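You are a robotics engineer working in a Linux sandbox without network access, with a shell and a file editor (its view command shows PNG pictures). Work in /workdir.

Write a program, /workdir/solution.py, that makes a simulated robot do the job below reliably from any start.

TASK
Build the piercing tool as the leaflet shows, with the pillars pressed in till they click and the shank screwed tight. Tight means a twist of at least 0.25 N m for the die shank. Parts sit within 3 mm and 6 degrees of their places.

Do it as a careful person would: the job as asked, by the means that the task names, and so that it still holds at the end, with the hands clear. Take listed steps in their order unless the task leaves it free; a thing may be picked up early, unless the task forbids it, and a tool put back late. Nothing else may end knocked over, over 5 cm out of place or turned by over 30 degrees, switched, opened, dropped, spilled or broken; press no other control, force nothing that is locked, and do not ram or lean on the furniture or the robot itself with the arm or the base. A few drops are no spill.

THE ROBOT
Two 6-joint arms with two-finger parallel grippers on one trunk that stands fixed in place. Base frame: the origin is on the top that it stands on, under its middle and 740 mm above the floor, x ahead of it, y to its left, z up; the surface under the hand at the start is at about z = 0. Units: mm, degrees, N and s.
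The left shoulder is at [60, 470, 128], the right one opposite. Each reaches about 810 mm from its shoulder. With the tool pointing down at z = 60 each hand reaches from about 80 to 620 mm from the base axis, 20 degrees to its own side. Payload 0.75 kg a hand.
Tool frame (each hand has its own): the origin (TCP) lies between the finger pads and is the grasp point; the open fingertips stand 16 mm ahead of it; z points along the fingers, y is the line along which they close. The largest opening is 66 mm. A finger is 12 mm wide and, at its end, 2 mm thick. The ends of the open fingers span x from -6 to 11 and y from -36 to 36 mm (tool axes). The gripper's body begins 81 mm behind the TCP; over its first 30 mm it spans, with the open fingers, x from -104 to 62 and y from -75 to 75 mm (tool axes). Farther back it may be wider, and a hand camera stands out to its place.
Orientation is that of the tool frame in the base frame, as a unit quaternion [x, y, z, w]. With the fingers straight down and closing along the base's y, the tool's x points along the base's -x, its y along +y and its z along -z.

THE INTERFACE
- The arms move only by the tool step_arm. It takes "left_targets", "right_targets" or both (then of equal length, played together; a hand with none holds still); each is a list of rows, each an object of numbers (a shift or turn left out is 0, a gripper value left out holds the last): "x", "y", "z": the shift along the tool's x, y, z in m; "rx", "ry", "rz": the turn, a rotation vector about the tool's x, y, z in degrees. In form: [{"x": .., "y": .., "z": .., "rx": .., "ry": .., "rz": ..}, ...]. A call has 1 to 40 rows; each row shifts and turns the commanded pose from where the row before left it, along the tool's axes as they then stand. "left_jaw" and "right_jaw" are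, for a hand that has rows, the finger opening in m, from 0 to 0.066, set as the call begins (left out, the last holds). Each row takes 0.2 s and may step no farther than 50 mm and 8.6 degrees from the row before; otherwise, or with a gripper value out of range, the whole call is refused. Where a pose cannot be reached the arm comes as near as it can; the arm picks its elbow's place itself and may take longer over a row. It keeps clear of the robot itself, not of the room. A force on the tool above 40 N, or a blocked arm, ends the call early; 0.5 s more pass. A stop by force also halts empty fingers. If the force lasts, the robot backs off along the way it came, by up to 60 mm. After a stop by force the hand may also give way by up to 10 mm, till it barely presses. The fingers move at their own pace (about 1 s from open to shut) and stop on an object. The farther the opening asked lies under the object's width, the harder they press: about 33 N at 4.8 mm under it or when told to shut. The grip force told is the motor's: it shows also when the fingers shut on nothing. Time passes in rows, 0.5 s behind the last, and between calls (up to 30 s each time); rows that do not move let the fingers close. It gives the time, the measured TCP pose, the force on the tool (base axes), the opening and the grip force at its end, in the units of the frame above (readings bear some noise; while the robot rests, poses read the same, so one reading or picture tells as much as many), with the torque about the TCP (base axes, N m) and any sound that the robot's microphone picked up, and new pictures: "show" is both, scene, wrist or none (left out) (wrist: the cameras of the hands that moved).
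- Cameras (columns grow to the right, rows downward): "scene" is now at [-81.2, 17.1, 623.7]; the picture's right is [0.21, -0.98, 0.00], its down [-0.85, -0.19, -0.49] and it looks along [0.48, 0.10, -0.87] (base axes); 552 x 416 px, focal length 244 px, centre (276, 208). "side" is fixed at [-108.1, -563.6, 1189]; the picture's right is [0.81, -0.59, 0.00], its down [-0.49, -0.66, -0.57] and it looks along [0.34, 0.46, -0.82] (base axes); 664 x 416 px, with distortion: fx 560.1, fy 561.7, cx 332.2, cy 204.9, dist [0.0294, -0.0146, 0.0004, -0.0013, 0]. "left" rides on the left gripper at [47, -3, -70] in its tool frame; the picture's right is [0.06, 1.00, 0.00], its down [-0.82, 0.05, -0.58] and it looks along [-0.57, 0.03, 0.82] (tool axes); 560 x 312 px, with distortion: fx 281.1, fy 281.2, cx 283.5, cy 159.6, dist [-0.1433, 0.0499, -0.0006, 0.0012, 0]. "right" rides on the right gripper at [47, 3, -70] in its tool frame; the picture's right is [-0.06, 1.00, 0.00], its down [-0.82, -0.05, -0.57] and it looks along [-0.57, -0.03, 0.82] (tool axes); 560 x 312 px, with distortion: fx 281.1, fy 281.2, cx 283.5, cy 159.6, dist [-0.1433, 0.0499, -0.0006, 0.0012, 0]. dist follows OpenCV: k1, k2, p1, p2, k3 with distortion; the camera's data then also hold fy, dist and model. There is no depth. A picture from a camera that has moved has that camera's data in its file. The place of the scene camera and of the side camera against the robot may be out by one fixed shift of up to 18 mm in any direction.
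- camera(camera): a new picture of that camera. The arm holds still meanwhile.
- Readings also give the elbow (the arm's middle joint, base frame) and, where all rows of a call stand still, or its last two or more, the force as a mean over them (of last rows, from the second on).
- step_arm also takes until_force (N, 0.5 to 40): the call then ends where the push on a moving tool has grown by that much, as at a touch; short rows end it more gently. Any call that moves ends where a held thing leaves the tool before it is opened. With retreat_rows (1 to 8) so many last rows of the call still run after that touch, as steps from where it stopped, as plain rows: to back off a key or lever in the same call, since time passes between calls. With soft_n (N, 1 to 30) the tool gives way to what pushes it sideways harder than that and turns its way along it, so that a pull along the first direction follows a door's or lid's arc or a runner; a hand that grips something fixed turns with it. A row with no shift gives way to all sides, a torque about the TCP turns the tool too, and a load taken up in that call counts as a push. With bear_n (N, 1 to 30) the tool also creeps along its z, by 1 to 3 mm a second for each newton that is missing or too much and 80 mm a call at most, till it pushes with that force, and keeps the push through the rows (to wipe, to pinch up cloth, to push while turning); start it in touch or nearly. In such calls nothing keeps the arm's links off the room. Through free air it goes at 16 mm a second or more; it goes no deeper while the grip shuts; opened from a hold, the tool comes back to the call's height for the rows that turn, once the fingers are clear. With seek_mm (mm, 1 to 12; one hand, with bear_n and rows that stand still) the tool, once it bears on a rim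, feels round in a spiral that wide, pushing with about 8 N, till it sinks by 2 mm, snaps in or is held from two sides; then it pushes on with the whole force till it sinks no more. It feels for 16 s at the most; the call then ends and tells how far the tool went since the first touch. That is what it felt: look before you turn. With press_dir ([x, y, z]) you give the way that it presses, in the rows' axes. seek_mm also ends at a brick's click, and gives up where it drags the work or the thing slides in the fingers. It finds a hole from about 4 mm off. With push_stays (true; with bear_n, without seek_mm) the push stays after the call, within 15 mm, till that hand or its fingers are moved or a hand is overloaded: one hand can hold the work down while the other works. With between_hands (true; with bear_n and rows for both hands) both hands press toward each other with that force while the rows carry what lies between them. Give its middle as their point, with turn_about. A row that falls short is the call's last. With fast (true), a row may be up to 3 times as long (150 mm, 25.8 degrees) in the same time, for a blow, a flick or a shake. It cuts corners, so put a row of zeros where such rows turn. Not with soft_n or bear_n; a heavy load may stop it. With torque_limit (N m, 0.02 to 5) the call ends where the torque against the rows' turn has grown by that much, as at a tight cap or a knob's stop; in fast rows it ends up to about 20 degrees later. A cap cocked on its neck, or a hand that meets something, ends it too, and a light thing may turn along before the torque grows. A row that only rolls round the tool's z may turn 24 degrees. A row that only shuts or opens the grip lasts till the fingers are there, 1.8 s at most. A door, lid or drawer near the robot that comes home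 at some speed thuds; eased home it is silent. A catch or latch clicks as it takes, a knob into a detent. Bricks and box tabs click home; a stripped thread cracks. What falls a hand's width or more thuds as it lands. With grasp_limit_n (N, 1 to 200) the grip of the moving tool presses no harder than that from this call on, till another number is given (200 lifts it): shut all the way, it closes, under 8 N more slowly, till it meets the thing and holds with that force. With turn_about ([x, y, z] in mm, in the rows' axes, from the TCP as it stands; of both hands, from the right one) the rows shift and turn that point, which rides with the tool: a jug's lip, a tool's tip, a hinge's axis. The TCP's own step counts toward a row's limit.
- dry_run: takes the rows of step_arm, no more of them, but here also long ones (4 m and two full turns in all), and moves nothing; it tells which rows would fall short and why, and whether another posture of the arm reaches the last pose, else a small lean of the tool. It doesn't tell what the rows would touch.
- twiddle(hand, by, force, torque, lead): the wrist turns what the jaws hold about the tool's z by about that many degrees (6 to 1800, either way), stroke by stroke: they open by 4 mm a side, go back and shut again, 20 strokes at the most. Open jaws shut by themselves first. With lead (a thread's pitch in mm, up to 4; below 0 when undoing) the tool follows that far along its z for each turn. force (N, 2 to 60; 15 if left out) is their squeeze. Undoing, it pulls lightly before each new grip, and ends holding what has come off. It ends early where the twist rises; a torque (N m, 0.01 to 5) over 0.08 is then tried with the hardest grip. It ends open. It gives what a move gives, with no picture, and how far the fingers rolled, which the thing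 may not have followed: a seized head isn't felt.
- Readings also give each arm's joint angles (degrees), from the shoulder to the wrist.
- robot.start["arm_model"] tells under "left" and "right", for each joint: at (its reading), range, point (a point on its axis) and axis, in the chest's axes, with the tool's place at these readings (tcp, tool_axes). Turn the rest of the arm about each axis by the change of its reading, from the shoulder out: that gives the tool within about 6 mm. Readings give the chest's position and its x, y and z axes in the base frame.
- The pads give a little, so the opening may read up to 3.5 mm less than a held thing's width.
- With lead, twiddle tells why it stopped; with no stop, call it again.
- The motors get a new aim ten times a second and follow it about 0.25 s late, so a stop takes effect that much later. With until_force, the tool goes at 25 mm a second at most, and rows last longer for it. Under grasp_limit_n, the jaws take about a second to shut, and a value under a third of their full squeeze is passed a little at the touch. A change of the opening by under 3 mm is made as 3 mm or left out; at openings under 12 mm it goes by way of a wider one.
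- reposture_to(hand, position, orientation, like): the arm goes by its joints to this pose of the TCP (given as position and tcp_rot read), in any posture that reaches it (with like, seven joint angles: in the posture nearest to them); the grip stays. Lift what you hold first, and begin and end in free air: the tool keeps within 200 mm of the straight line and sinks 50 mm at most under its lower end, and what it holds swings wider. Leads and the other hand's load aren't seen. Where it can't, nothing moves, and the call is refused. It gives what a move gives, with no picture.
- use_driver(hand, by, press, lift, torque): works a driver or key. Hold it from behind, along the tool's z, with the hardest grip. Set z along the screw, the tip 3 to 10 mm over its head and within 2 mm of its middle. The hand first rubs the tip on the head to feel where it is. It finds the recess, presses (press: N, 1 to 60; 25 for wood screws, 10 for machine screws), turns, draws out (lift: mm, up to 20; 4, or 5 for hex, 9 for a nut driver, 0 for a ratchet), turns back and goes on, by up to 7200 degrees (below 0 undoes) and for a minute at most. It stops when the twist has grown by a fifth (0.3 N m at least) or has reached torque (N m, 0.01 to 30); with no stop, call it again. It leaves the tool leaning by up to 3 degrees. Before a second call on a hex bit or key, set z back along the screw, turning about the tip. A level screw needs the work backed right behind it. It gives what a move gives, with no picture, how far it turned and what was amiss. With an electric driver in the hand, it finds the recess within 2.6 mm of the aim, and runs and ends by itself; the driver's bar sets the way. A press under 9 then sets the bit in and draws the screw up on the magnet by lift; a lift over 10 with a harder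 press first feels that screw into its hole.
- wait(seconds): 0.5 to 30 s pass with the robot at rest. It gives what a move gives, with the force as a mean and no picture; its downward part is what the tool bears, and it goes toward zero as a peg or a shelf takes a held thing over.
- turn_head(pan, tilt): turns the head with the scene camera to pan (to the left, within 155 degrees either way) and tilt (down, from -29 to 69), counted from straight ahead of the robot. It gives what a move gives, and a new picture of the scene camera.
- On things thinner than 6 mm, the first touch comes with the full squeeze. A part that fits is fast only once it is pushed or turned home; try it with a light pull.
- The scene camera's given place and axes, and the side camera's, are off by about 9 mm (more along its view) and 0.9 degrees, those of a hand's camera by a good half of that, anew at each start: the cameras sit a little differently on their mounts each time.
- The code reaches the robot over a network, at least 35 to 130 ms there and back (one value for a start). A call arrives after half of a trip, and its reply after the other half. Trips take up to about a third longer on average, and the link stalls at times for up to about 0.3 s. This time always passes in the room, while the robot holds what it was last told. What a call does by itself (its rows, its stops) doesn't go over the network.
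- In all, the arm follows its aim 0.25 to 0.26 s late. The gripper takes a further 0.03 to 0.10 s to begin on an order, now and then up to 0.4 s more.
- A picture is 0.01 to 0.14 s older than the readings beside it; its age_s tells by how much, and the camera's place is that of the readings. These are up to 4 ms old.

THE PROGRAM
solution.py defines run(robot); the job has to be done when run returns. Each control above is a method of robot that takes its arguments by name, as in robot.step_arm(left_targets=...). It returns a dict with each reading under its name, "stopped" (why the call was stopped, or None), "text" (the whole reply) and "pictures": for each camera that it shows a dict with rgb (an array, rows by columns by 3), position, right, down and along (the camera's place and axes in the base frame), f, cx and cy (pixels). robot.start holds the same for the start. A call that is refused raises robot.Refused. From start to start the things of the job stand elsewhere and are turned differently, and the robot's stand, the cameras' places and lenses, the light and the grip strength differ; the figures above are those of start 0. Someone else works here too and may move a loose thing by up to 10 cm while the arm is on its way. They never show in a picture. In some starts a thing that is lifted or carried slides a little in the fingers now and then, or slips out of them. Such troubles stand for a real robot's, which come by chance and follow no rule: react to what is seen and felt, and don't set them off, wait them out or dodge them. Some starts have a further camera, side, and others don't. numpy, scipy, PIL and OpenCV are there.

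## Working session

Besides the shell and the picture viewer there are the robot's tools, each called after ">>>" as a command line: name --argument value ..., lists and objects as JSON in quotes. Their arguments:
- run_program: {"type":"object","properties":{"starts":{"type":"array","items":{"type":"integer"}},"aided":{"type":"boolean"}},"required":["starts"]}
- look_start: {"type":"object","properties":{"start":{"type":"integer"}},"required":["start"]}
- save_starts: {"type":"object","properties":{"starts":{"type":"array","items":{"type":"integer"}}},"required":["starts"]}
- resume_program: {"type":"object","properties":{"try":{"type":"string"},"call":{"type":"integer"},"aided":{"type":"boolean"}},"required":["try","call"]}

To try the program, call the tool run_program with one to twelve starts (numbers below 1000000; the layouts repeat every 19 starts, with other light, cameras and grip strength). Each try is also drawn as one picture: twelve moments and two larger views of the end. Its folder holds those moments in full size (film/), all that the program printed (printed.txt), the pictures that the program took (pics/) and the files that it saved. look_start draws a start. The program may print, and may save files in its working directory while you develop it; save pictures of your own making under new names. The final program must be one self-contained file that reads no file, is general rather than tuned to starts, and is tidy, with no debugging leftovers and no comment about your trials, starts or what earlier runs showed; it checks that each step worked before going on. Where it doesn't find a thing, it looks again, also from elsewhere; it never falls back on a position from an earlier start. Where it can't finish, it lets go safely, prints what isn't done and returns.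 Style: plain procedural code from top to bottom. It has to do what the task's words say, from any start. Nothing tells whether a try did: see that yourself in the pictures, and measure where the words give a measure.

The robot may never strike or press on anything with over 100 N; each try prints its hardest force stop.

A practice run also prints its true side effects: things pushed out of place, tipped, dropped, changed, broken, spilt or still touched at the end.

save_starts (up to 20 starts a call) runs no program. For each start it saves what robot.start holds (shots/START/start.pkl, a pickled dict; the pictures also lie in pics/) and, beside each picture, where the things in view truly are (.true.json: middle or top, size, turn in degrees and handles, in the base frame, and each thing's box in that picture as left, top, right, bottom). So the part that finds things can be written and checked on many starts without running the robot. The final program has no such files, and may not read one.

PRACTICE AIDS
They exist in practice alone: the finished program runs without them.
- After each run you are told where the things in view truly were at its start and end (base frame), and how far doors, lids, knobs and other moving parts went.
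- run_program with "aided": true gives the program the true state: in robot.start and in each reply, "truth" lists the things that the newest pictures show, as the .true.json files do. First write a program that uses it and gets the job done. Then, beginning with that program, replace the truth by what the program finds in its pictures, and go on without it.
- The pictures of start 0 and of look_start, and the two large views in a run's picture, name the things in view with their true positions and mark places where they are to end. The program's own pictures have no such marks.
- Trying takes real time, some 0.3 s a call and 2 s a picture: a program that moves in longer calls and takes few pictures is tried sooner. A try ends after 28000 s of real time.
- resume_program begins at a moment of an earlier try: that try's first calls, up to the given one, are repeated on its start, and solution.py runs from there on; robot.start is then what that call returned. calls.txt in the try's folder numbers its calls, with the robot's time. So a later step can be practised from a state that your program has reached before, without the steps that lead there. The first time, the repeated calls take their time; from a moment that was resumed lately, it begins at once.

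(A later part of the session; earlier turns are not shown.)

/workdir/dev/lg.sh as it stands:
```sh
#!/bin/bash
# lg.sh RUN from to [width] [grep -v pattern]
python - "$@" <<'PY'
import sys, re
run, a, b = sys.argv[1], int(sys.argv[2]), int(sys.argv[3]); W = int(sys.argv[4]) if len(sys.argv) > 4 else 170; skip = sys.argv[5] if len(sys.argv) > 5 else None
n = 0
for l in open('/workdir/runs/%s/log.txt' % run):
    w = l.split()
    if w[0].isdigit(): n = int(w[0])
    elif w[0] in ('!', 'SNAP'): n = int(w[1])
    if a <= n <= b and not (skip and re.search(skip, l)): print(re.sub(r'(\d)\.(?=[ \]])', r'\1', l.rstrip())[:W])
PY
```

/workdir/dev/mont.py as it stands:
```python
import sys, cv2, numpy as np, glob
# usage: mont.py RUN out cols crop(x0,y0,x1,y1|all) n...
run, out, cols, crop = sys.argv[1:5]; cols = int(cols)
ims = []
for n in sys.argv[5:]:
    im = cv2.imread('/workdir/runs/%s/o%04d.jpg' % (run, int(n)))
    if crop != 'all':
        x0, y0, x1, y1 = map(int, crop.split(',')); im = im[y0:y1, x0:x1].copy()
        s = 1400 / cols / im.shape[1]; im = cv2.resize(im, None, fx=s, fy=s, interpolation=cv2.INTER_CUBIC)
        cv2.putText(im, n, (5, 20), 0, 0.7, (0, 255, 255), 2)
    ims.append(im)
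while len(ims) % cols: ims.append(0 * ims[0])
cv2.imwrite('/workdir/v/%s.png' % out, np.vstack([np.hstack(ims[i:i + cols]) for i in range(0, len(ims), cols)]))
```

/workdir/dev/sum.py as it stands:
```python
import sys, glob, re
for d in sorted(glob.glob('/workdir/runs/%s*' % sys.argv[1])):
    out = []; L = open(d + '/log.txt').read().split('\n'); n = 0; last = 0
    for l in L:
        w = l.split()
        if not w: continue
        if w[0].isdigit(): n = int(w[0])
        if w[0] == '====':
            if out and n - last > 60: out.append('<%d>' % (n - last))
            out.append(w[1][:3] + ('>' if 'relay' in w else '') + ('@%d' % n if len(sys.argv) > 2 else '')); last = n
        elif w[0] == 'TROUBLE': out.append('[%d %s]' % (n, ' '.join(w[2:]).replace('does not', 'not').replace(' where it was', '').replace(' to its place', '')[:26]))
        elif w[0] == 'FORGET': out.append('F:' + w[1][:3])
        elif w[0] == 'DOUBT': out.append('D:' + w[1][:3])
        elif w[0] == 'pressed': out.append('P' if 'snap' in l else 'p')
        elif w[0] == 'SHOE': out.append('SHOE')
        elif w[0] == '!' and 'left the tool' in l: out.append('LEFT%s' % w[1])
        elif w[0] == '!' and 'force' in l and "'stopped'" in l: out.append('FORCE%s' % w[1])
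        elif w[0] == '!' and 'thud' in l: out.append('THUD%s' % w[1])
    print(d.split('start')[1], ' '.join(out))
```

```bash
cd /workdir; dev/lg.sh 023_start113 66 140 150 'LOOK' | sed 's/ w [0-9.]*//; s/miss \[[^]]*\]//' | cut -c1-110
```

```text
66 r n6 [383 29 85]  F [0 0 -2]
67 r n7 [398 -24 81]  F [6 0 0]
69 r n29 [332 18 85]  F [-2 -0 0]
seat dowel [-0.14 0.08 10.47] err [-64.4 -22.7 0.5] z 10 tilt 0/0.3
SNAP 70 dowel
==== dowel right 16 1.5 t 167.1
71 r n16 [382 -122 117]  F [3 0 0]
73 r n4 [389 -118 87]  F [0 0 1]
75 r n7 [396 -114 58]  F [1 0 1]
77 r n5 [397 -113 54]  F [0 0 1]
78 r n2 [397 -112 52]  F [1 -1 1]
80 r n6 [397 -112 64]  F [-1 0 -3] push -1.0
81 r n6 [398 -111 76]  F [0 -0 -2] push -1.0
83 r n23  F [1 -0 1] foot [30.8 12.6 38.7] err [61.6 25.2 -0.3] z 39 tilt 0/0.1
85 r n3  F [0 -1 0] foot [32 12.2 31.7] err [63.6 24.4 0.7] z 31 tilt 0/0.1
87 r n3  F [-4 0 0] foot [31.6 12.8 23.6] err [63.8 25.8 0.6] z 23 tilt 1/0.3
88 r n3  F [-4 -1 -1] foot [32.7 12.6 24.3] err [65.8 25 0.3] z 24 tilt 1/0.5
89 r n3  F [-1 1 -2] foot [33.2 12 30.2] err [65.8 23.6 1.2] z 29 tilt 1/0.4
90 r n5  F [6 -0 -0] push 0.0 foot [33.4 11.8 25.5] err [67 23 0.5] z 25 tilt 0/0.2
91 r n2  F [7 0 0] push 1.0 foot [32.3 12.2 20.1] err [64 24.2 0.1] z 20 tilt 1/0.5
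92 r n2  F [5 -0 1] push 1.0 foot [32.4 12.4 19] err [64 24.3 0] z 18 tilt 1/0.6
93 r n2  F [5 -0 -0] push 1.0 foot [32.4 12.4 18.2] err [63.9 24.3 0.2] z 18 tilt 1/0.6
threaded
95 r n3  F [3 0 0] push 1.0 foot [32.5 12.1 15.7] err [65 23.7 0.7] z 15 tilt 1/0.4
96 r n3  F [0 1 1] push 1.0 foot [32.2 12.2 10.8] err [64.7 23.7 0.8] z 10 tilt 0/0.5
97 r n2  F [-1 -0 0] push 1.0 foot [32.1 12.3 10.5] err [63.6 24.2 0.5] z 10 tilt 1/0.7
99 r n6 [332 74 88]  F [5 -1 -1]
100 r n22 [364 4 105]  F [7 0 0]
102 r n26 [287 60 76]  F [1 -0 1]
seat dowel [0.29 -0.03 2.65] err [64.7 23.7 -7.3] z 10 tilt 0/0.3
104 r n28 [321 -430 262]  F [2 0 1]
105 l n22 [341 77 87]  F [1 -0 1]
107 l n5 [345 79 75]  F [1 -0 9]
108 l n3 [343 78 75]  F [3 0 6]
109 l n3 [343 78 75]  F [2 0 6]
110 l n3 [343 78 75]  F [2 1 10]
111 l n3 [342 78 75]  F [3 2 11]
112 l n5 [342 79 75]  F [-3 1 5] push 1.0
113 l n5 [342 79 75]  F [1 1 12] push 5.0
114 l n5 [343 81 75]  F [1 2 16] push 10.0
115 l n6 [344 81 75]  F [-1 1 20] push 14.0
117 l n5 [338 79 89]  F [-0 -0 -1]
pressed []
118 l n13 [281 90 73]  F [3 0 -0]
120 l n33 [349 136 75]  F [1 -0 1]
seat dowel [0.17 0.07 3.04] err [63.6 24.3 -7] z 10 tilt 0/0.5
122 l n14 [341 77 88]  F [-4 -0 -0]
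124 l n5 [340 76 75]  F [0 0 9]
125 l n2 [340 76 75]  F [1 -1 9]
126 l n2 [341 77 75]  F [-3 0 4]
127 l n2 [341 77 75]  F [-3 0 4]
128 l n2 [341 77 75]  F [-1 -1 6]
129 l n4 [340 77 75]  F [-4 -1 5] push 1.0
130 l n4 [341 77 75]  F [-1 -0 10] push 5.0
131 l n4 [341 77 75]  F [-1 -1 18] push 10.0
132 l n4 [341 78 75]  F [1 -2 21] push 14.0
134 l n5 [342 79 90]  F [0 0 -2]
pressed []
135 l n13 [283 88 73]  F [3 0 0]
137 l n33 [347 136 74]  F [0 -0 1]
seat dowel [0.05 0.17 2.65] err [63.6 24.4 -7.4] z 10 tilt 0/0.3
TROUBLE the dowel does not sit
140 l n7 [350 142 113]  F [0 -1 -1]
SNAP 140 dowel
==== dowel left 0 0.6 t 311.2
```

```bash
cd /workdir; dev/lg.sh 023_start113 94 139 230 | grep LOOK | sed -E 's/^([0-9]+) LOOK . \[[^]]*\]/\1/' | sed -E 's/(plate|block|bridge|shank|spring|bush|button|punch|pillar):[^ ]+ ?//g'; python dev/mont.py 023_start113 m 2 220,60,640,360 101 103 119 121
```

```text
94 err [63.8 24.4 0.2] z 18 tilt 1/0.5 shoe:0.76/0.8/0.9 dowel:0.80/1.1/0.6 dowel:0.94/0.7/0.2
101 shoe:0.93/1.4/0.9 dowel:0.46/3.4/2.7 dowel:0.89/0.6/0.1
103 shoe:0.94/1.4/0.6 dowel:0.55/2.5/2.6 dowel:0.79/0.5/0.3
106 shoe:0.91/1.9/1.0 rack:1.00/0.5/0.4 dowel:0.40/0.9/1.0 dowel:0.60/0.6/0.2
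119 shoe:0.98/1.9/0.5 dowel:0.51/10.0/0.5 dowel:0.76/0.5/0.2
121 shoe:0.94/2.0/0.6 rack:1.00/0.4/0.5 dowel:0.56/2.1/0.2 dowel:0.81/0.5/0.6
123 shoe:0.95/1.4/0.7 rack:1.00/0.5/0.3 dowel:0.43/0.8/0.4 dowel:0.70/0.5/0.4
136 shoe:0.94/1.4/0.5 dowel:0.60/9.6/0.4 dowel:0.77/0.5/0.2
138 shoe:0.97/1.6/0.6 rack:0.94/0.3/0.5 dowel:0.56/2.1/0.2 dowel:0.80/0.4/0.4
```

View /workdir/v/m.png

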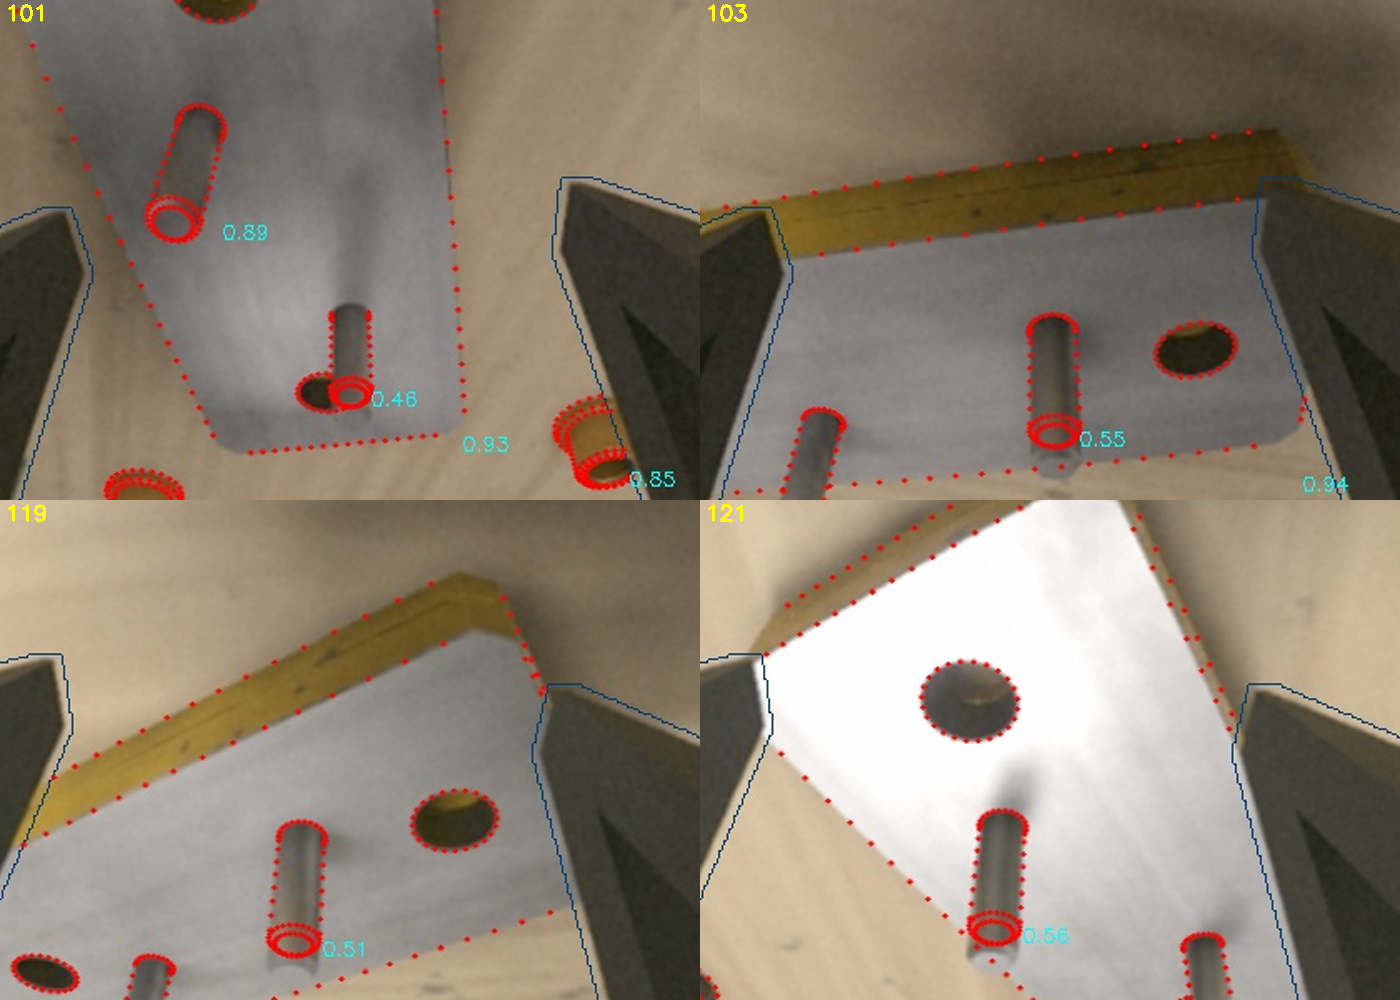

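```bash
cd /workdir; for s in 107 108 109 110 111 118; do echo "$s: $(grep -E '^seat button' runs/023_start$s/log.txt | sed -E 's/^seat button \[[^ ]+ [^ ]+ ([^]]+)\] err \[[^]]*\]/\1/' | tr '\n' ';')"; done; grep -n "==== button" runs/023_start110/log.txt runs/023_start107/log.txt | cut -c1-80; python dev/sum.py 023_start110 x; python dev/sum.py 023_start107 x | cut -c1-200; dev/lg.sh 023_start110 168 262 150 'LOOK' | sed 's/ w [0-9.]*//; s/miss \[[^]]*\]//; s/err \[[^]]*\]//' | cut -c1-100
```

```text
107: 24.46 z 24 tilt 0/1.7;24.76 z 24 tilt 0/1.7;
108: 25.27 z 25 tilt 1/0.9;24.09 z 24 tilt 0/1.4;
109: 27.97 z 28 tilt 0/2.1;24.5 z 24 tilt 1/2.5;24.2 z 24 tilt 0/1.6;
110: 26.64 z 26 tilt 3/0.9;26.32 z 26 tilt 3/0.5;25.68 z 25 tilt 2/0.7;24.49 z 24 tilt 0/1.3;
111: 25.53 z 25 tilt 1/0.7;24.21 z 24 tilt 0/1.7;
118: 26.6 z 26 tilt 2/0.5;26.02 z 25 tilt 4/2.1;25.95 z 25 tilt 4/2.7;24.06 z 24 tilt 0/1.4;
runs/023_start110/log.txt:172:==== button left 0 2.2 t 337.5
runs/023_start110/log.txt:280:==== button right 8 2.8 t 532.0
runs/023_start107/log.txt:159:==== button left 0 2.4 t 310.6
runs/023_start107/log.txt:195:==== button left 16 3.5 t 378.3
runs/023_start107/log.txt:331:==== button right 0 2.3 t 594.6
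110 dow@37 dow@70 p blo@119 but@151 p p <104> but@255 <65> bri@320 pil@350 P pil@397 P spr@440 spr@479 bus@510 bus@540 pla@577 pun@613 pun@643 sha@674
107 dow@37 dow@71 blo@107 but@139 but@173 [298 button not go on] <136> but@309 bri@342 pil@372 P pil@419 P spr@468 spr@506 bus@546 bus@580 pla@613 p p [802 plate not sit] <191> pla@804 p p [967 plate 
168 l n2  F [8 -0 -0] foot [-16.9 -0.4 45.3]  z 43 tilt 1/0.5
169 l n5  F [4 0 5] push 0.0 foot [-16.1 -1.1 40.6]  z 38 tilt 1/0.7
170 l n2  F [-3 0 3] push 1.0 foot [-15.8 -0.9 40.5]  z 38 tilt 1/0.5
172 l n2  F [-4 -0 -2] push -1.0 foot [-15.4 0 41.2]  z 39 tilt 2/0.2
173 l n2  F [-5 0 -1] push -2.0 foot [-16.8 -0.5 47.7]  z 46 tilt 1/0.3
174 l n11  F [2 -0 -2] foot [-14.5 0.7 47.5]  z 46 tilt 2/0.5
176 l n4  F [-6 -0 -1] foot [-16.9 0.1 44.4]  z 42 tilt 2/0.3
177 l n2  F [8 -0 0] foot [-16 -0.7 44]  z 42 tilt 1/0.4
178 l n2  F [1 -0 -2] foot [-14.7 0.1 44.1]  z 42 tilt 2/0.2
179 l n4  F [-3 -0 3] push 0.0 foot [-15.8 -0.4 40.6]  z 38 tilt 1/0.4
180 l n2  F [-1 -0 6] push 1.0 foot [-15.9 -0.4 40.6]  z 38 tilt 1/0.4
182 l n2  F [-4 0 -2] push -1.0 foot [-16.2 -0.4 43.8]  z 42 tilt 1/0.5
183 l n11  F [6 -1 -1] foot [-16.1 0.7 48.3]  z 46 tilt 1/0.0
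185 l n4  F [0 -0 0] foot [-15.9 0.1 42.9]  z 40 tilt 1/0.3
186 l n3  F [4 -1 10] push 0.0 foot [-16 -0.2 40.6]  z 38 tilt 1/0.3
187 l n2  F [2 -1 4] push 1.0 foot [-16 -0.3 40.6]  z 39 tilt 1/0.4
189 l n2  F [-6 -1 -2] push -1.0 foot [-15.7 -0.3 44.8]  z 42 tilt 1/0.4
190 l n11  F [1 -0 -1] foot [-14.4 0.8 47.4]  z 45 tilt 2/0.5
192 l n3  F [-6 1 -1] foot [-15.6 -0.2 43.6]  z 41 tilt 2/0.3
193 l n4  F [1 -0 0] push 0.0 foot [-15.4 -0.4 38.7]  z 37 tilt 2/0.3
194 l n2  F [2 1 6] push 1.0 foot [-15.6 -0.4 38.5]  z 36 tilt 2/0.3
195 l n2  F [1 1 5] push 1.0 foot [-16 -0.4 38.1]  z 36 tilt 2/0.3
196 l n2  F [3 1 5] push 2.5 foot [-14.9 0.2 38.1]  z 36 tilt 2/0.3
197 l n11  F [4 0 0] push 2.5 foot [-15.7 0.4 35.1]  z 33 tilt 3/0.7
199 l n2  F [3 2 -0] push 1.0 foot [-15.4 0.2 35.9]  z 33 tilt 3/0.4
200 l n2  F [-4 0 -1] push 2.5 foot [-15.2 0.3 35.6]  z 33 tilt 3/0.4
201 l n11  F [0 0 -0] push 2.5 foot [-15.5 -1.3 33.4]  z 31 tilt 5/0.2
threaded
204 l n3  F [4 -1 3] push 1.0 foot [-15.6 -0.7 33.1]  z 31 tilt 5/0.1
205 l n2  F [4 0 4] push 2.5 foot [-15.6 -0.7 33.1]  z 31 tilt 5/0.1
206 l n11  F [6 0 4] push 2.5 foot [-15.9 0 31.7]  z 30 tilt 5/0.4
208 l n3  F [4 -0 4] push 1.0 foot [-16 -0 31.4]  z 30 tilt 5/0.3
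209 l n2  F [4 1 5] push 2.5 foot [-16 -0 31.4]  z 30 tilt 5/0.3
210 l n11  F [3 0 -0] push 2.5 foot [-15.3 -1.4 30.2]  z 29 tilt 4/0.4
212 l n2  F [-2 -0 2] push 4.0 foot [-15.5 -1.1 30.4]  z 29 tilt 4/0.4
213 l n11  F [-2 -1 7] push 4.0 foot [-15.6 -0.5 28.7]  z 28 tilt 4/0.3
215 l n11  F [3 0 11] push 6.0 foot [-15.2 -0.8 25.8]  z 26 tilt 3/0.5
218 l n5 [349 -8 77]  F [-6 -0 -1]
219 l n16 [288 5 79]  F [0 0 1]
221 l n27 [363 70 104]  F [4 -0 -0]
seat button [-0.09 -0.47 26.64]  z 26 tilt 3/0.9
223 l n17 [345 -10 82]  F [1 -0 1]
225 l n5 [343 -10 70]  F [3 -0 1]
226 l n2 [344 -9 67]  F [1 -1 0]
227 l n2 [344 -9 70]  F [-6 1 0]
228 l n2 [345 -9 67]  F [3 0 -0]
229 l n2 [345 -10 72]  F [-4 1 -1]
230 l n5 [343 -9 67]  F [6 -1 -0] push 1.0
231 l n5 [344 -10 64]  F [3 -0 4] push 1.0
232 l n5 [344 -10 64]  F [2 -1 10] push 1.0
233 l n5 [344 -10 64]  F [1 -0 12] push 5.0
234 l n5 [344 -10 64]  F [-1 -1 16] push 10.0
235 l n5 [344 -10 64]  F [1 -0 19] push 14.0
237 l n5 [345 -10 82]  F [2 1 -1]
pressed []
238 l n19 [289 6 80]  F [1 0 1]
240 l n27 [362 71 102]  F [4 -0 -0]
seat button [-0.17 -0.64 26.32]  z 26 tilt 3/0.5
242 l n17 [345 -9 80]  F [0 0 1]
244 l n4 [344 -10 70]  F [1 -0 1]
245 l n5 [344 -10 65]  F [0 0 2] push 1.0
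246 l n5 [344 -10 64]  F [-3 -0 5] push 1.0
247 l n5 [344 -10 63]  F [-0 -1 13] push 5.0
248 l n5 [344 -10 64]  F [-2 -1 16] push 10.0
249 l n5 [344 -10 63]  F [0 -1 18] push 14.0
251 l n5 [344 -9 79]  F [0 0 -2]
pressed []
252 l n19 [289 6 79]  F [0 1 1]
254 l n27 [361 71 102]  F [2 -0 -0]
seat button [-0.25 -0.78 25.68]  z 25 tilt 2/0.7
SNAP 255 button
==== button right 8 2.8 t 532.0
256 l n22 [319 430 261]  F [2 0 1]
257 r n23 [480 -75 82]  F [0 -0 1]
259 r n4 [480 -70 52]  F [0 -0 1]
261 r n4 [480 -67 38]  F [-0 -1 1]
```

```bash
cd /workdir; python dev/sum.py 023_start112 x | grep -o "sha@.\{60\}"; dev/lg.sh 023_start112 700 790 200 'LOOK' | sed -E 's/miss \[[^]]*\]//; s/err \[[^]]*\]//; s/\[\(\[[0-9.-]+, [0-9.-]+, ([0-9.]+)\], \[[^]]*\], ([0-9]+), ([0-9.-]+)\)\]/(\1 t\2 y\3)/g' | cut -c1-190
```

```text
sha@640 LEFT748 FORCE764 LEFT803 LEFT816 LEFT833 FORCE849 LEFT86
700 l n41  F [4 2 1] Mz 0.09 w 44.3 push 1.0 foot [1.2 -0.8 92.5]  z 92 tilt 0/1.6
light [-0.05 -0.07 0.09]
stroke 0 228.0 h 23.6 23.9 (113.0 t0 y126.0) (86.0 t0 y-112.0)
704 l n41 [344 82 112]  F [5 1 -0] Mz 0.00 w 54.4
706 l n3 [344 82 112]  F [1 0 1] Mz 0.00 w 54.4
707 l n2 [344 83 109]  F [-3 -1 1] Mz -0.01 w 54.4
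708 l n2 [346 81 113]  F [-1 -0 -0] Mz 0.02 w 54.4
709 l n2 [345 82 113]  F [3 -2 -0] Mz 0.00 w 54.4
710 l n2 [345 82 113]  F [4 -1 0] Mz -0.02 w 54.4
713 l n41  F [5 0 -0] Mz 0.07 w 46.0 push 1.0 foot [0.1 -0.3 90.1]  z 91 tilt 0/1.6
light [0.06 -0.06 0.07]
stroke 0 228.0 h 22.8 22.8 (112.0 t0 y-100.0) (86.0 t0 y-112.0)
717 l n41 [344 83 110]  F [5 0 -0] Mz 0.00 w 54.0
719 l n2 [344 83 110]  F [-3 -0 -1] Mz 0.04 w 54.0
722 l n41  F [6 0 1] Mz 0.10 w 44.3 push 1.0 foot [0.6 -0.6 90.6]  z 90 tilt 0/1.7
light [0.11 0 0.1]
stroke 0 228.0 h 21.9 22.0 (111.0 t0 y36.0) (86.0 t0 y-112.0)
726 l n41 [344 82 110]  F [4 1 0] Mz 0.02 w 54.4
728 l n3 [345 82 109]  F [-3 0 0] Mz 0.03 w 54.4
731 l n41  F [2 0 1] Mz 0.07 w 45.8 push 1.0 foot [-0.9 0.2 89.2]  z 89 tilt 0/1.2
light [-0.06 -0.08 0.07]
733 l n3  F [2 0 -1] Mz 0.08 w 45.6 push 1.0 foot [-0.7 0.9 89.2]  z 89 tilt 0/1.5
tighten -230.2 103.88 [-0.22 -0.01 0.08] (110.0 t0 y169.0)
734 l n3  F [1 -0 0] Mz 0.03 w 45.6 push 1.0 foot [-0.7 0.9 89.2]  z 89 tilt 0/1.6
tighten -232.1 106.08 [-0.03 -0.05 0.03] (110.0 t0 y167.0)
735 l n3  F [2 -1 -1] Mz 0.10 w 45.6 push 1.0 foot [-0.6 1 89.2]  z 89 tilt 0/1.5
tighten -234.2 108.2 [-0.2 -0.02 0.1] (110.0 t0 y165.0)
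736 l n3  F [2 1 -0] Mz 0.05 w 45.6 push 1.0 foot [-0.6 1 89.2]  z 89 tilt 0/1.5
tighten -236.0 109.61 [-0.24 0.03 0.05] (110.0 t0 y164.0)
737 l n3  F [2 -0 0] Mz 0.06 w 45.6 push 1.0 foot [-0.6 1.1 89.2]  z 89 tilt 0/1.4
tighten -238.0 111.91 [0 0.06 0.06] (110.0 t0 y162.0)
738 l n3  F [4 -1 0] Mz 0.06 w 45.6 push 1.0 foot [-0.6 1.1 89.1]  z 89 tilt 0/1.4
tighten -240.0 113.86 [-0.08 0.03 0.06] (110.0 t0 y160.0)
stroke 0 228.0 h 21.0 21.0 (110.0 t0 y160.0) (86.0 t0 y-112.0)
742 l n41 [346 83 110]  F [3 0 -1] Mz -0.03 w 53.5
744 l n3 [345 82 109]  F [4 -1 1] Mz -0.01 w 53.5
747 l n41  F [-4 -4 -0] Mz 0.23 w 40.9 push 1.0 foot [-9.2 11.1 86.6]  z 89 tilt 0/2.4
light [-0.04 0.1 0.23]
! 748 step_arm {'stopped': 'stopped in row 5 (left hand): the held thing left the tool; the commanded pose is now the measured one'}
750 l n3  F [-2 -9 -1] Mz 0.06 w 0.0 push 1.0 foot [-23.8 17.5 86.2] ?
tighten -230.1 104.29 [-0.15 0.06 0.06] (110.0 t0 y97.0)
751 l n3  F [1 -10 1] Mz 0.09 w 0.0 push 1.0 foot [-23.7 17.8 86.2] ?
tighten -232.1 106.21 [-0.14 0.1 0.09] (110.0 t0 y97.0)
752 l n3  F [-1 -10 -1] Mz 0.03 w 0.0 push 1.0 foot [-23.7 17.8 86.2] ?
tighten -233.9 107.67 [-0.11 0.07 0.03] (110.0 t0 y97.0)
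753 l n3  F [-2 -10 -1] Mz 0.04 w 0.0 push 1.0 foot [-23.7 17.9 86.3] ?
tighten -236.0 110.08 [-0.16 0.09 0.04] (110.0 t0 y98.0)
754 l n3  F [1 -9 2] Mz 0.09 w 0.0 push 1.0 foot [-23.7 17.6 86.4] ?
tighten -238.1 112.26 [-0.03 0.15 0.09] (110.0 t0 y99.0)
755 l n3  F [0 -9 1] Mz 0.12 w 0.0 push 1.0 foot [-23.9 17.5 86.4] ?
tighten -240.0 114.0 [-0.15 0.08 0.12] (110.0 t0 y100.0)
756 l n3  F [-1 -10 1] Mz 0.12 w 0.0 push 1.0 foot [-23.8 17.7 86.5] ?
tighten -241.6 115.71 [-0.16 -0.02 0.12] (110.0 t1 y100.0)
stroke 0 228.0 h 20.1 19.7 (110.0 t0 y80.0) (86.0 t0 y-112.0)
760 l n41 [345 84 102]  F [4 0 0] Mz -0.02 w 54.0
762 l n4 [345 83 106]  F [-0 -1 -1] Mz -0.02 w 54.0
! 764 step_arm {'stopped': 'stopped in row 24 (left hand): the force on the tool passed its limit at 43 N (the readings are from after the stop); the commanded pose is now the measured one'}
765 l n41  F [-4 2 4] Mz 0.02 w 16.8 push 1.0 foot [4.1 25.5 89.7]  z 89 tilt 1/5.9
light [0.05 -0.02 0.02]
767 l n3  F [-2 9 5] Mz 0.05 w 0.0 push 1.0 foot [29.2 -17 89.9] ?
tighten -229.8 103.39 [-0.19 0.15 0.05] (110.0 t2 y66.0)
768 l n3  F [-3 9 6] Mz 0.03 w 0.0 push 1.0 foot [28.3 -16.2 89.9] ?
tighten -231.8 105.58 [-0.23 0.21 0.03] (110.0 t0 y67.0)
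769 l n3  F [1 9 1] Mz 0.04 w 0.0 push 1.0 foot [28 -16 90] ?
tighten -233.9 107.86 [-0.12 0.1 0.04] (110.0 t1 y67.0)
770 l n3  F [0 10 -1] Mz 0.10 w 0.0 push 1.0 foot [27.7 -16.1 90.2] ?
tighten -236.0 109.69 [-0.14 0.13 0.1] (110.0 t1 y67.0)
771 l n3  F [2 10 1] Mz 0.11 w 0.0 push 1.0 foot [27.4 -16.6 90.2] ?
tighten -237.8 111.56 [-0.13 0.22 0.11] (110.0 t1 y67.0)
772 l n3  F [5 10 2] Mz 0.17 w 0.0 push 1.0 foot [27.3 -16.8 90.4] ?
tighten -239.5 113.04 [-0.04 0.21 0.17] (110.0 t2 y67.0)
773 l n3  F [5 9 0] Mz 0.15 w 0.0 push 1.0 foot [26.9 -17.3 90.5] ?
tighten -240.9 114.54 [-0.1 0.17 0.15] (110.0 t2 y67.0)
774 l n3  F [5 9 3] Mz 0.18 w 0.0 push 1.0 foot [26.6 -17.4 90.5] ?
tighten -242.4 115.82 [-0.07 0.24 0.18] (110.0 t3 y67.0)
775 l n3  F [1 10 4] Mz 0.14 w 0.0 push 1.0 foot [26.4 -17.9 90.6] ?
tighten -243.7 117.43 [-0.14 0.22 0.14] (110.0 t3 y67.0)
stroke 0 228.0 h 20.0 20.8 (110.0 t0 y67.0) (86.0 t0 y-111.0)
779 l n41 [344 83 104]  F [3 0 0] Mz -0.02 w 54.0
781 l n4 [344 83 106]  F [-4 1 -2] Mz -0.02 w 54.0
782 l n2 [344 83 106]  F [-4 0 -1] Mz -0.02 w 54.0
783 l n2 [345 83 107]  F [-3 -1 -0] Mz -0.01 w 54.0
786 l n41  F [13 5 0] Mz 0.13 w 33.8 push 1.0 foot [13.6 -14.7 88.1]  z 89 tilt 1/0.9
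light [0.05 -0.06 0.13]
788 l n3  F [13 5 -0] Mz 0.02 w 32.1 push 1.0 foot [14 -15.8 88.8] ?
tighten -230.3 104.05 [0.11 -0.14 0.02] (110.0 t2 y63.0)
789 l n3  F [10 5 0] Mz 0.23 w 31.3 push 1.0 foot [13.7 -16.6 88.9] ?
tighten -232.5 105.82 [-0.27 -0.27 0.23] (110.0 t2 y63.0)
790 l n3  F [11 6 -0] Mz 0.55 w 31.1 push 1.0 foot [13.8 -16.7 89.1] ?
tighten -233.6 106.49 [-0.21 -0.29 0.55] (111.0 t3 y63.0)
```

```bash
cd /workdir; for s in 109 110 114 116 107 118; do echo "== $s"; awk '/^SNAP.*screw/{c++} c==1' runs/023_start$s/log.txt | grep -E "^(stroke|tighten|light|!)" | head -34 | sed -E 's/\[\(\[[0-9.-]+, [0-9.-]+, ([0-9.]+)\], \[[^]]*\], ([0-9]+), ([0-9.-]+)\)\]/y\3/g; s/^tighten ([^ ]+) [^ ]+ \[[^ ]+ [^ ]+ ([^]]+)\]/t \2/; s/^light \[[^ ]+ [^ ]+ ([^]]+)\]/L \1/; s/^! ([0-9]+) step_arm/!/; s/\.0\b//g' | cut -c1-50 | tr '\n' ';' | cut -c1-800; echo; done
```

```text
== 109
L 0.07;stroke 0 228 h 25.3 25.3 y-135 y-72;L 0.06;stroke 0 228 h 24.4 24.6 y-3 y-72;L 0.08;stroke 0 228 h 23.6 23.4 y135 y-72;L 0.08;stroke 0 228 h 22.5 22.8 y-93 y-72;L 0.11;stroke 0 228 h 21.7 21.7 y45 y-72;L 0.08;t 0.07 y175;t 0.07 y173;t 0.08 y171;t 0.12 y169;t 0.08 y167;t 0.09 y166;t 0.06 y163;stroke 0 228 h 20.7 20.7 y164 y-72;L 0.22;t 0.54 y83;stroke 0 228 h 20 20.3 y83 y-72;

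== 110
L 0.07;stroke 0 228 h 25.3 25.3 y89 y90;L 0.05;stroke 0 228 h 24.4 24.4 y-137 y90;L 0.05;stroke 0 228 h 23.5 23.5 y-2 y91;L 0.06;stroke 0 228 h 22.6 22.5 y131 y91;L 0.05;stroke 0 228 h 21.5 21.5 y-92 y90;L 0.06;t 0.05 y40;t 0.06 y38;t 0.04 y36;t 0.07 y34;t 0.08 y32;t 0.05 y30;stroke 0 228 h 20.6 20.6 y30 y91;L 0.23;t 0.42 y-36;t 0.47 y-36;stroke 0 228 h 20 20.3 y-36 y91;

== 114
L 0.05;stroke 0 228 h 25.1 25.5 y49 y85;L 0.05;stroke 0 228 h 24.5 24.4 y-173 y85;L 0.08;stroke 0 228 h 23.5 23.4 y-40 y85;L 0.07;stroke 0 228 h 22.4 22.4 y97 y85;L 0.07;stroke 0 228 h 21.6 21.4 y-130 y85;L 0.08;t 0.09 y5;t 0.08 y3;t 0.08 y2;t 0.07 y0;t 0.07 y-2;t 0.04 y-4;t 0.08 y-6;stroke 0 228 h 20.7 20.3 y-6 y85;L 0.1;! {'stopped': 'stopped in row 4 (left hand): the h;t 0.13 y-95;t 0.14 y-95;t 0.16 y-94;t 0.13 y-94;t 0.14 y-93;t 0.13 y-93;t 0.17 y-92;t 0.11 y-92;stroke 0 228 h 20 19.4 y-92 y86;L 0.23;t 0.46 y-99;stroke 0 228 h 20 19.9 y-99 y85;

== 116
L 0.06;stroke 0 228 h 25.3 25.1 y-148 y-88;L 0.09;stroke 0 228 h 24.3 24.4 y-16 y-88;L 0.08;stroke 0 228 h 23.6 23.5 y116 y-89;L 0.12;stroke 0 228 h 22.6 22.6 y-106 y-89;L 0.07;stroke 0 228 h 21.8 21.8 y27 y-89;L 0.09;t 0.11 y162;t 0.05 y160;t 0.08 y158;t 0.04 y156;t 0.08 y154;t 0.04 y152;t 0.06 y150;stroke 0 228 h 20.9 20.3 y150 y-89;L 0.29;t 0.43 y84;stroke 0 228 h 20 20.7 y84 y-89;

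== 107
L 0.1;stroke 0 228 h 25.3 25.3 y129 y24;L 0.06;stroke 0 228 h 24.4 24.3 y-97 y24;L 0.08;stroke 0 228 h 23.3 23.4 y36 y24;L 0.07;stroke 0 228 h 22.5 22.4 y169 y24;L 0.12;stroke 0 228 h 21.5 21.5 y-54 y24;L 0.02;t 0.07 y76;t 0.1 y75;t 0.1 y73;t 0.04 y71;t 0.09 y69;t 0.02 y67;t 0.06 y65;stroke 0 228 h 20.6 20.3 y65 y24;L 0.21;t 0.25 y-7;t 0.29 y-7;t 0.29 y-8;t 0.29 y-8;t 0.3 y-8;t 0.31 y-8;t 0.31 y-8;t 0.39 y-8;t 0.34 y-8;t 0.35 y-9;t 0.42 y-9;t 0.39 y-9;t 0.42 y-9;t 0.39 y-10;

== 118
L 0.06;stroke 0 228 h 25.4 25.3 y-123 y88;L 0.06;stroke 0 228 h 24.4 24.5 y10 y88;L 0.08;stroke 0 228 h 23.7 23.4 y143 y88;L 0.07;stroke 0 228 h 22.6 22.4 y-80 y87;L 0.07;stroke 0 228 h 21.6 21.8 y52 y87;L 0.02;t 0.08 y-172;t 0.08 y-174;t 0.08 y-176;t 0.07 y-178;t 0.06 y-180;t 0.08 y178;t 0.06 y176;stroke 0 228 h 20.9 20.5 y176 y87;! {'stopped': 'stopped in row 7 (left hand): the h;L -0.02;t 0.37 y91;t -0.21 y91;t -0.06 y92;t -0.08 y92;t 0.52 y92;stroke 0 228 h 20 20.2 y92 y88;! {'stopped': 'stopped in row 25 (left hand): the ;L 0.07;! {'stopped': 'stopped in row 8 (left hand): the f;t -0.01 y89;t -0.03 y89;t 0. y89;t 0.09 y89;
```

```bash
cd /workdir; dev/lg.sh 023_start107 1872 1925 200 'LOOK' | sed -E 's/err \[[^]]*\]//; s/\[\(\[[0-9.-]+, [0-9.-]+, ([0-9.]+)\], \[[^]]*\], ([0-9]+), ([0-9.-]+)\)\]/(\1 t\2 y\3)/g; s/push 1.0 foot//' | grep -v "^tighten" | cut -c1-120 | head -42; dev/lg.sh 023_start107 1872 1925 200 | grep "^tighten" | sed -E 's/\[\(\[[0-9.-]+, [0-9.-]+, ([0-9.]+)\], \[[^]]*\], ([0-9]+), ([0-9.-]+)\)\]/y\3/' | awk 'NR%3==1'
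```

```text
1872 l n41 miss [0.4 -1.4 -0.3] F [7 -2 0] Mz 0.02 w 45.9  [-1.3 -0.7 89.2]  z 89 tilt 0/0.7
light [-0.04 0.01 0.02]
1874 l n3 miss [-0 -1.4 -0.3] F [4 -1 0] Mz 0.07 w 45.6  [-1.4 -0.3 89.2]  z 89 tilt 0/0.7
1875 l n3 miss [-0.1 -1.2 -0.3] F [1 -1 0] Mz 0.10 w 45.6  [-1.3 -0.2 89.2]  z 89 tilt 0/0.4
1876 l n3 miss [-0 -1.1 -0.3] F [-3 -1 -1] Mz 0.10 w 45.6  [-1.2 -0.2 89.2]  z 89 tilt 0/0.5
1877 l n3 miss [-0.1 -1.2 -0.4] F [0 -1 0] Mz 0.04 w 45.6  [-1.2 -0.2 89.1]  z 89 tilt 0/0.6
1878 l n3 miss [-0.1 -1.2 -0.3] F [1 -1 1] Mz 0.09 w 45.6  [-1.2 -0.2 89.2]  z 89 tilt 0/0.5
1879 l n3 miss [-0.1 -1.2 -0.3] F [1 -2 1] Mz 0.02 w 45.6  [-1.3 -0.2 89.2]  z 89 tilt 0/0.5
1880 l n3 miss [0 -1.2 -0.6] F [1 -0 -1] Mz 0.06 w 45.6  [-1.3 -0.3 88.9]  z 89 tilt 0/0.6
stroke 0 228.0 h 20.6 20.3 (110.0 t0 y65.0) (86.0 t0 y24.0)
1884 l n41 [357 23 109] miss [0.5 1.3 0.7] F [4 -0 0] Mz 0.00 w 54.6
1886 l n2 [356 22 108] miss [0.4 0.3 0.5] F [5 1 2] Mz 0.03 w 54.6
1889 l n41 miss [2.2 10.7 -2.3] F [10 4 -0] Mz 0.21 w 42.5  [10.2 -1.2 87.2]  z 89 tilt 0/1.0
light [0.02 -0.08 0.21]
1891 l n3 miss [2.6 11.4 -2.4] F [12 3 -0] Mz 0.25 w 41.9  [11 -1.5 87.1]  z 89 tilt 0/1.1
1892 l n3 miss [2.7 11.7 -2.4] F [15 4 1] Mz 0.29 w 41.9  [11.3 -1.5 87.1]  z 89 tilt 1/1.2
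1893 l n3 miss [2.8 11.8 -2.2] F [7 4 -1] Mz 0.29 w 41.9  [11.4 -1.7 87.3]  z 89 tilt 1/1.1
1894 l n3 miss [2.9 12.1 -2.1] F [12 4 0] Mz 0.29 w 41.5  [11.8 -1.7 87.4]  z 89 tilt 1/1.2
1895 l n3 miss [3.2 12.4 -2] F [13 4 1] Mz 0.30 w 41.5  [12 -1.9 87.5]  z 89 tilt 1/1.2
1896 l n3 miss [3.2 12.6 -1.9] F [9 4 -1] Mz 0.31 w 41.5  [12.3 -1.9 87.6]  z 89 tilt 1/1.3
1897 l n3 miss [3.4 12.4 -2] F [10 4 -1] Mz 0.31 w 41.5  [12.1 -2.1 87.5]  z 89 tilt 1/1.2
1898 l n3 miss [3.5 12.4 -2] F [13 3 -1] Mz 0.39 w 41.5  [12.2 -2.2 87.5]  z 89 tilt 1/1.2
1899 l n3 miss [3.5 12.5 -1.9] F [13 3 0] Mz 0.34 w 41.5  [12.3 -2.2 87.6]  z 89 tilt 1/1.2
1900 l n3 miss [3.6 12.5 -1.9] F [13 2 0] Mz 0.35 w 41.5  [12.3 -2.3 87.6]  z 89 tilt 1/1.2
1901 l n3 miss [3.7 12.6 -1.9] F [13 4 -0] Mz 0.42 w 41.5  [12.3 -2.4 87.6]  z 89 tilt 1/1.3
1902 l n3 miss [3.7 12.7 -1.9] F [14 3 1] Mz 0.39 w 41.2  [12.4 -2.4 87.6]  z 89 tilt 1/1.3
1903 l n3 miss [3.7 12.7 -1.9] F [13 3 0] Mz 0.42 w 41.2  [12.4 -2.4 87.6]  z 89 tilt 1/1.3
1904 l n3 miss [4.1 13 -1.6] F [11 4 -2] Mz 0.39 w 41.2  [12.8 -2.8 87.9]  z 89 tilt 2/1.3
1905 l n3 miss [6 17.8 0.4] F [17 6 0] Mz -0.06 w 34.1  [18 -4.1 90]  z 88 tilt 2/2.2
1906 l n3 miss [6.6 18.3 1] F [15 6 -1] Mz 0.05 w 33.2  [18.7 -4.6 90.6]  z 88 tilt 2/2.2
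stroke 0 228.0 h 20.0 19.9 (110.0 t1 y-8.0) (86.0 t1 y24.0)
1910 l n41 [356 23 109] miss [0.1 0.6 1.4] F [6 1 0] Mz -0.03 w 54.2
1912 l n3 [355 23 108] miss [-0.8 0.1 0.6] F [-0 1 0] Mz -0.02 w 54.2
! 1914 step_arm {'stopped': 'stopped in row 26 (left hand): the held thing left the tool; the commanded pose is now the 
1915 l n41 miss [-23.1 -4.6 3.9] F [-11 -0 8] Mz 0.16 w 0.3  [-13.3 28.5 91.2] ?
light [-0.22 -0.18 0.16]
1917 l n3 miss [-3 34.3 -3.6] F [0 8 9] Mz 0.08 w 0.0  [34.1 8.9 83.3] ?
1918 l n3 miss [-3.1 34.8 -3.7] F [-3 9 5] Mz 0.10 w 0.0  [34.5 9.2 83.2] ?
1919 l n3 miss [-2.4 35.2 -3.8] F [0 9 8] Mz 0.12 w 0.0  [35.1 8.5 83.1] ?
1920 l n3 miss [-2.1 35.5 -3.8] F [1 8 6] Mz 0.16 w 0.0  [35.4 8.3 83.1] ?
1921 l n3 miss [-1.3 35.7 -3.9] F [2 10 6] Mz 0.19 w 0.0  [35.7 7.5 83] ?
1922 l n3 miss [-0.9 35.8 -3.9] F [5 10 8] Mz 0.17 w 0.0  [35.9 7.1 83] ?
tighten -5.2 103.79 [-0.13 -0.05 0.07] y76.0
tighten -10.7 109.36 [-0.17 -0.02 0.04] y71.0
tighten -16.8 115.38 [-0.2 -0.04 0.06] y65.0
tighten -6.7 104.77 [-0.16 -0.14 0.29] y-8.0
tighten -8.8 106.99 [-0.06 -0.12 0.31] y-8.0
tighten -10.6 108.55 [0.04 -0.13 0.34] y-8.0
tighten -12.1 109.94 [-0.03 -0.11 0.39] y-9.0
tighten -13.6 112.57 [-0.04 -0.14 -0.06] y-9.0
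tighten -7.0 105.69 [-0.31 0.21 0.1] y-12.0
tighten -11.9 110.37 [-0.15 0.31 0.19] y-12.0
tighten -15.7 113.99 [-0.2 0.35 0.2] y-12.0
```

```bash
cd /workdir; F='s/err \[[^]]*\]//; s/ w [0-9.]+//'; dev/lg.sh 023_start111 848 884 200 | sed -E "$F; s/(LOOK . )\[[^]]*\]/\1/; s/(shoe|rack|block|bridge|shank|spring|bush|button|dowel|pillar):[^ ]+ ?//g" | cut -c1-120; echo; dev/lg.sh 023_start114 560 574 200 | sed -E "$F; s/(LOOK . )\[[^]]*\]/\1/; s/(rack|block|bridge|shank|spring|bush|button|dowel|pillar|punch):[^ ]+ ?//g" | cut -c1-120
```

```text
848 r n2 [273 -268 49] miss [0.9 -0.1 0.4] F [0 0 -1]
850 r n6 [274 -267 62] miss [1.4 0.3 0.2] F [0 0 -3] push -1.0
851 LOOK r   z 14 tilt 1/2.2 punch:0.94/2.2/1.3
853 r n39 miss [1.8 -1 -1.1] F [-7 0 -2] foot [16.5 -1.5 94.6]  z 94 tilt 2/0.5
854 LOOK r   z 94 tilt 2/0.6 plate:0.80/1.3/0.4 punch:1.00/0.6/0.3 
855 r n3 miss [0.7 -0.2 2.9] F [8 -0 1] foot [16 -0.2 92.6]  z 92 tilt 2/0.4
856 LOOK r   z 92 tilt 2/0.3 plate:0.77/0.9/0.6 punch:0.97/0.5/0.3 
857 r n5 miss [-0.8 0.8 3.5] F [6 -0 0] foot [14.7 1.3 89.2]  z 88 tilt 2/0.3
858 r n3 miss [-1.6 0.5 -4.5] F [-4 0 -1] foot [13.3 1.4 81.2]  z 81 tilt 0/0.8
859 r n3 miss [0.2 0.2 0.4] F [-7 0 -1] foot [15.6 0.3 86.1]  z 86 tilt 0/0.5
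860 r n4 miss [0.9 -0 1.6] F [8 0 2] push 0.0 foot [16 0.1 82.3]  z 82 tilt 1/0.6
861 r n2 miss [0.6 -0.3 2.1] F [4 -0 0] push 1.0 foot [15.6 -0.3 82]  z 81 tilt 1/0.3
862 LOOK r   z 81 tilt 1/0.2 plate:0.81/0.9/0.9 punch:0.80/1.0/0.8 
863 r n2 miss [1.5 3.1 8.9] F [-3 0 -2] push -1.0 foot [18.3 2.3 93.6]  z 93 tilt 2/0.7
864 r n5 miss [0.9 1.1 1.4] F [-3 0 1] foot [16.4 0.8 91.1]  z 90 tilt 1/0.1
865 LOOK r   z 90 tilt 1/1.8 plate:0.74/1.0/0.3 punch:0.88/0.9/1.9 
TROUBLE the right hand cannot reach
868 r n5 [325 76 158] miss [0.9 -1 1.4] F [-6 -1 -1]
SNAP 868 punch
DOUBT punch
869 r n24 [318 -430 259] miss [-2 0.7 -1] F [2 0 1]
870 l n18 [272 90 154] miss [-0.4 3.2 -1.6] F [-3 0 -0]
871 LOOK l  plate:0.74/0.5/1.0 punch:0.97/0.5/0.8 punch:0.23/4.7/4.
872 l n24 [333 133 155] miss [-1.3 -0.9 0] F [2 -0 -0]
873 LOOK l  plate:0.84/0.7/0.5 punch:0.51/4.7/1.3 
874 l n13 [292 122 152] miss [0.6 -1.4 1.1] F [3 0 -0]
875 LOOK l  plate:0.75/0.5/0.9 punch:0.95/0.4/0.3 punch:0.18/1.3/0.
876 l n23 [279 45 150] miss [1.4 -0.2 -0.6] F [-2 0 -0]
877 LOOK l  plate:0.83/0.7/0.7 punch:0.85/0.4/0.6 punch:0.18/2.1/2.3 
879 l n49 [371 110 148] miss [-0.5 1.5 -2.8] F [-0 -0 0]
880 LOOK l  plate:0.78/0.6/0.8 punch:1.00/0.4/0.2 punch:0.20/1.4/0.2 
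==== punch left 8 1.6 t 1816.5
881 l n21 [324 78 188] miss [0.8 0.2 1.9] F [4 0 1]
882 LOOK l  plate:0.63/0.8/0.7 punch:0.86/0.4/0.2 punch:0.33/1.3/1.6 
TROUBLE the punch does not show where it was
SNAP 882 punch
DOUBT punch
883 l n16 [268 90 151] miss [-2.4 -0.6 0.3] F [4 0 0]
884 LOOK l  plate:0.77/0.5/0.5 punch:0.97/0.4/0.4 punch:0.18/1.9/1

560 r n2 miss [-0.5 -0.1 0.2] F [-7 0 -6] push 1.0 foot [-0.6 0.4 80.8]  z 75 tilt 3/0.5 yaw 0.0/0.4
561 r n2 miss [-0.7 -0.2 1.2] F [-4 1 -4] push 1.0 foot [-0.9 0.1 80.5]  z 75 tilt 3/0.8 yaw 0.0/0.3
562 r n10 miss [-0.9 -0.2 -0.5] F [-0 1 1] push 2.5 foot [-1.1 0.1 78.8]  z 72 tilt 4/1.1 yaw 0.0/0.4
563 LOOK r   z 72 tilt 4/4.0 yaw 0.0/0.5 plate:0.76/7.9/0.7 
threaded
564 r n3 miss [-0 0.1 4.4] F [-7 -1 -3] push 1.0 foot [0 -0 78.3]  z 71 tilt 4/0.7 yaw 0.0/-0.0
565 r n10 miss [-0.5 -0.1 -0.8] F [-3 1 -4] push 2.5 foot [-0.7 0.1 76]  z 68 tilt 5/0.6 yaw 0.0/0.2
566 r n3 miss [-0.5 -0.2 4] F [-3 0 2] push 1.0 foot [-0.6 -0 76]  z 68 tilt 5/0.6 yaw 0.0/0.2
567 r n10 miss [0 -0.4 1.5] F [-2 1 2] push 2.5 foot [-0.3 -0.5 76]  z 68 tilt 5/0.9 yaw 0.0/0.1
568 r n10 miss [0.4 -0.2 1.6] F [3 -0 6] push 2.5 foot [0.2 -0.5 76.1]  z 68 tilt 5/1.0 yaw 0.0/0.3
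569 LOOK r   z 68 tilt 5/4.5 yaw 0.0/0.4 plate:0.82/1.6/3.5 
570 r n10 miss [-0.4 0.2 1.4] F [-3 0 -2] push 4.0 foot [-0.5 0 75.6]  z 68 tilt 4/1.1 yaw 0.0/0.3
571 r n10 miss [-0.4 -0 1.4] F [-5 2 -2] push 4.0 foot [-0.6 -0.1 75.6]  z 68 tilt 4/1.0 yaw 0.0/0.4
572 LOOK r   z 68 tilt 4/4.3 yaw 0.0/0.4 plate:0.79/1.6/3.4 
TROUBLE the right hand cannot reach
```

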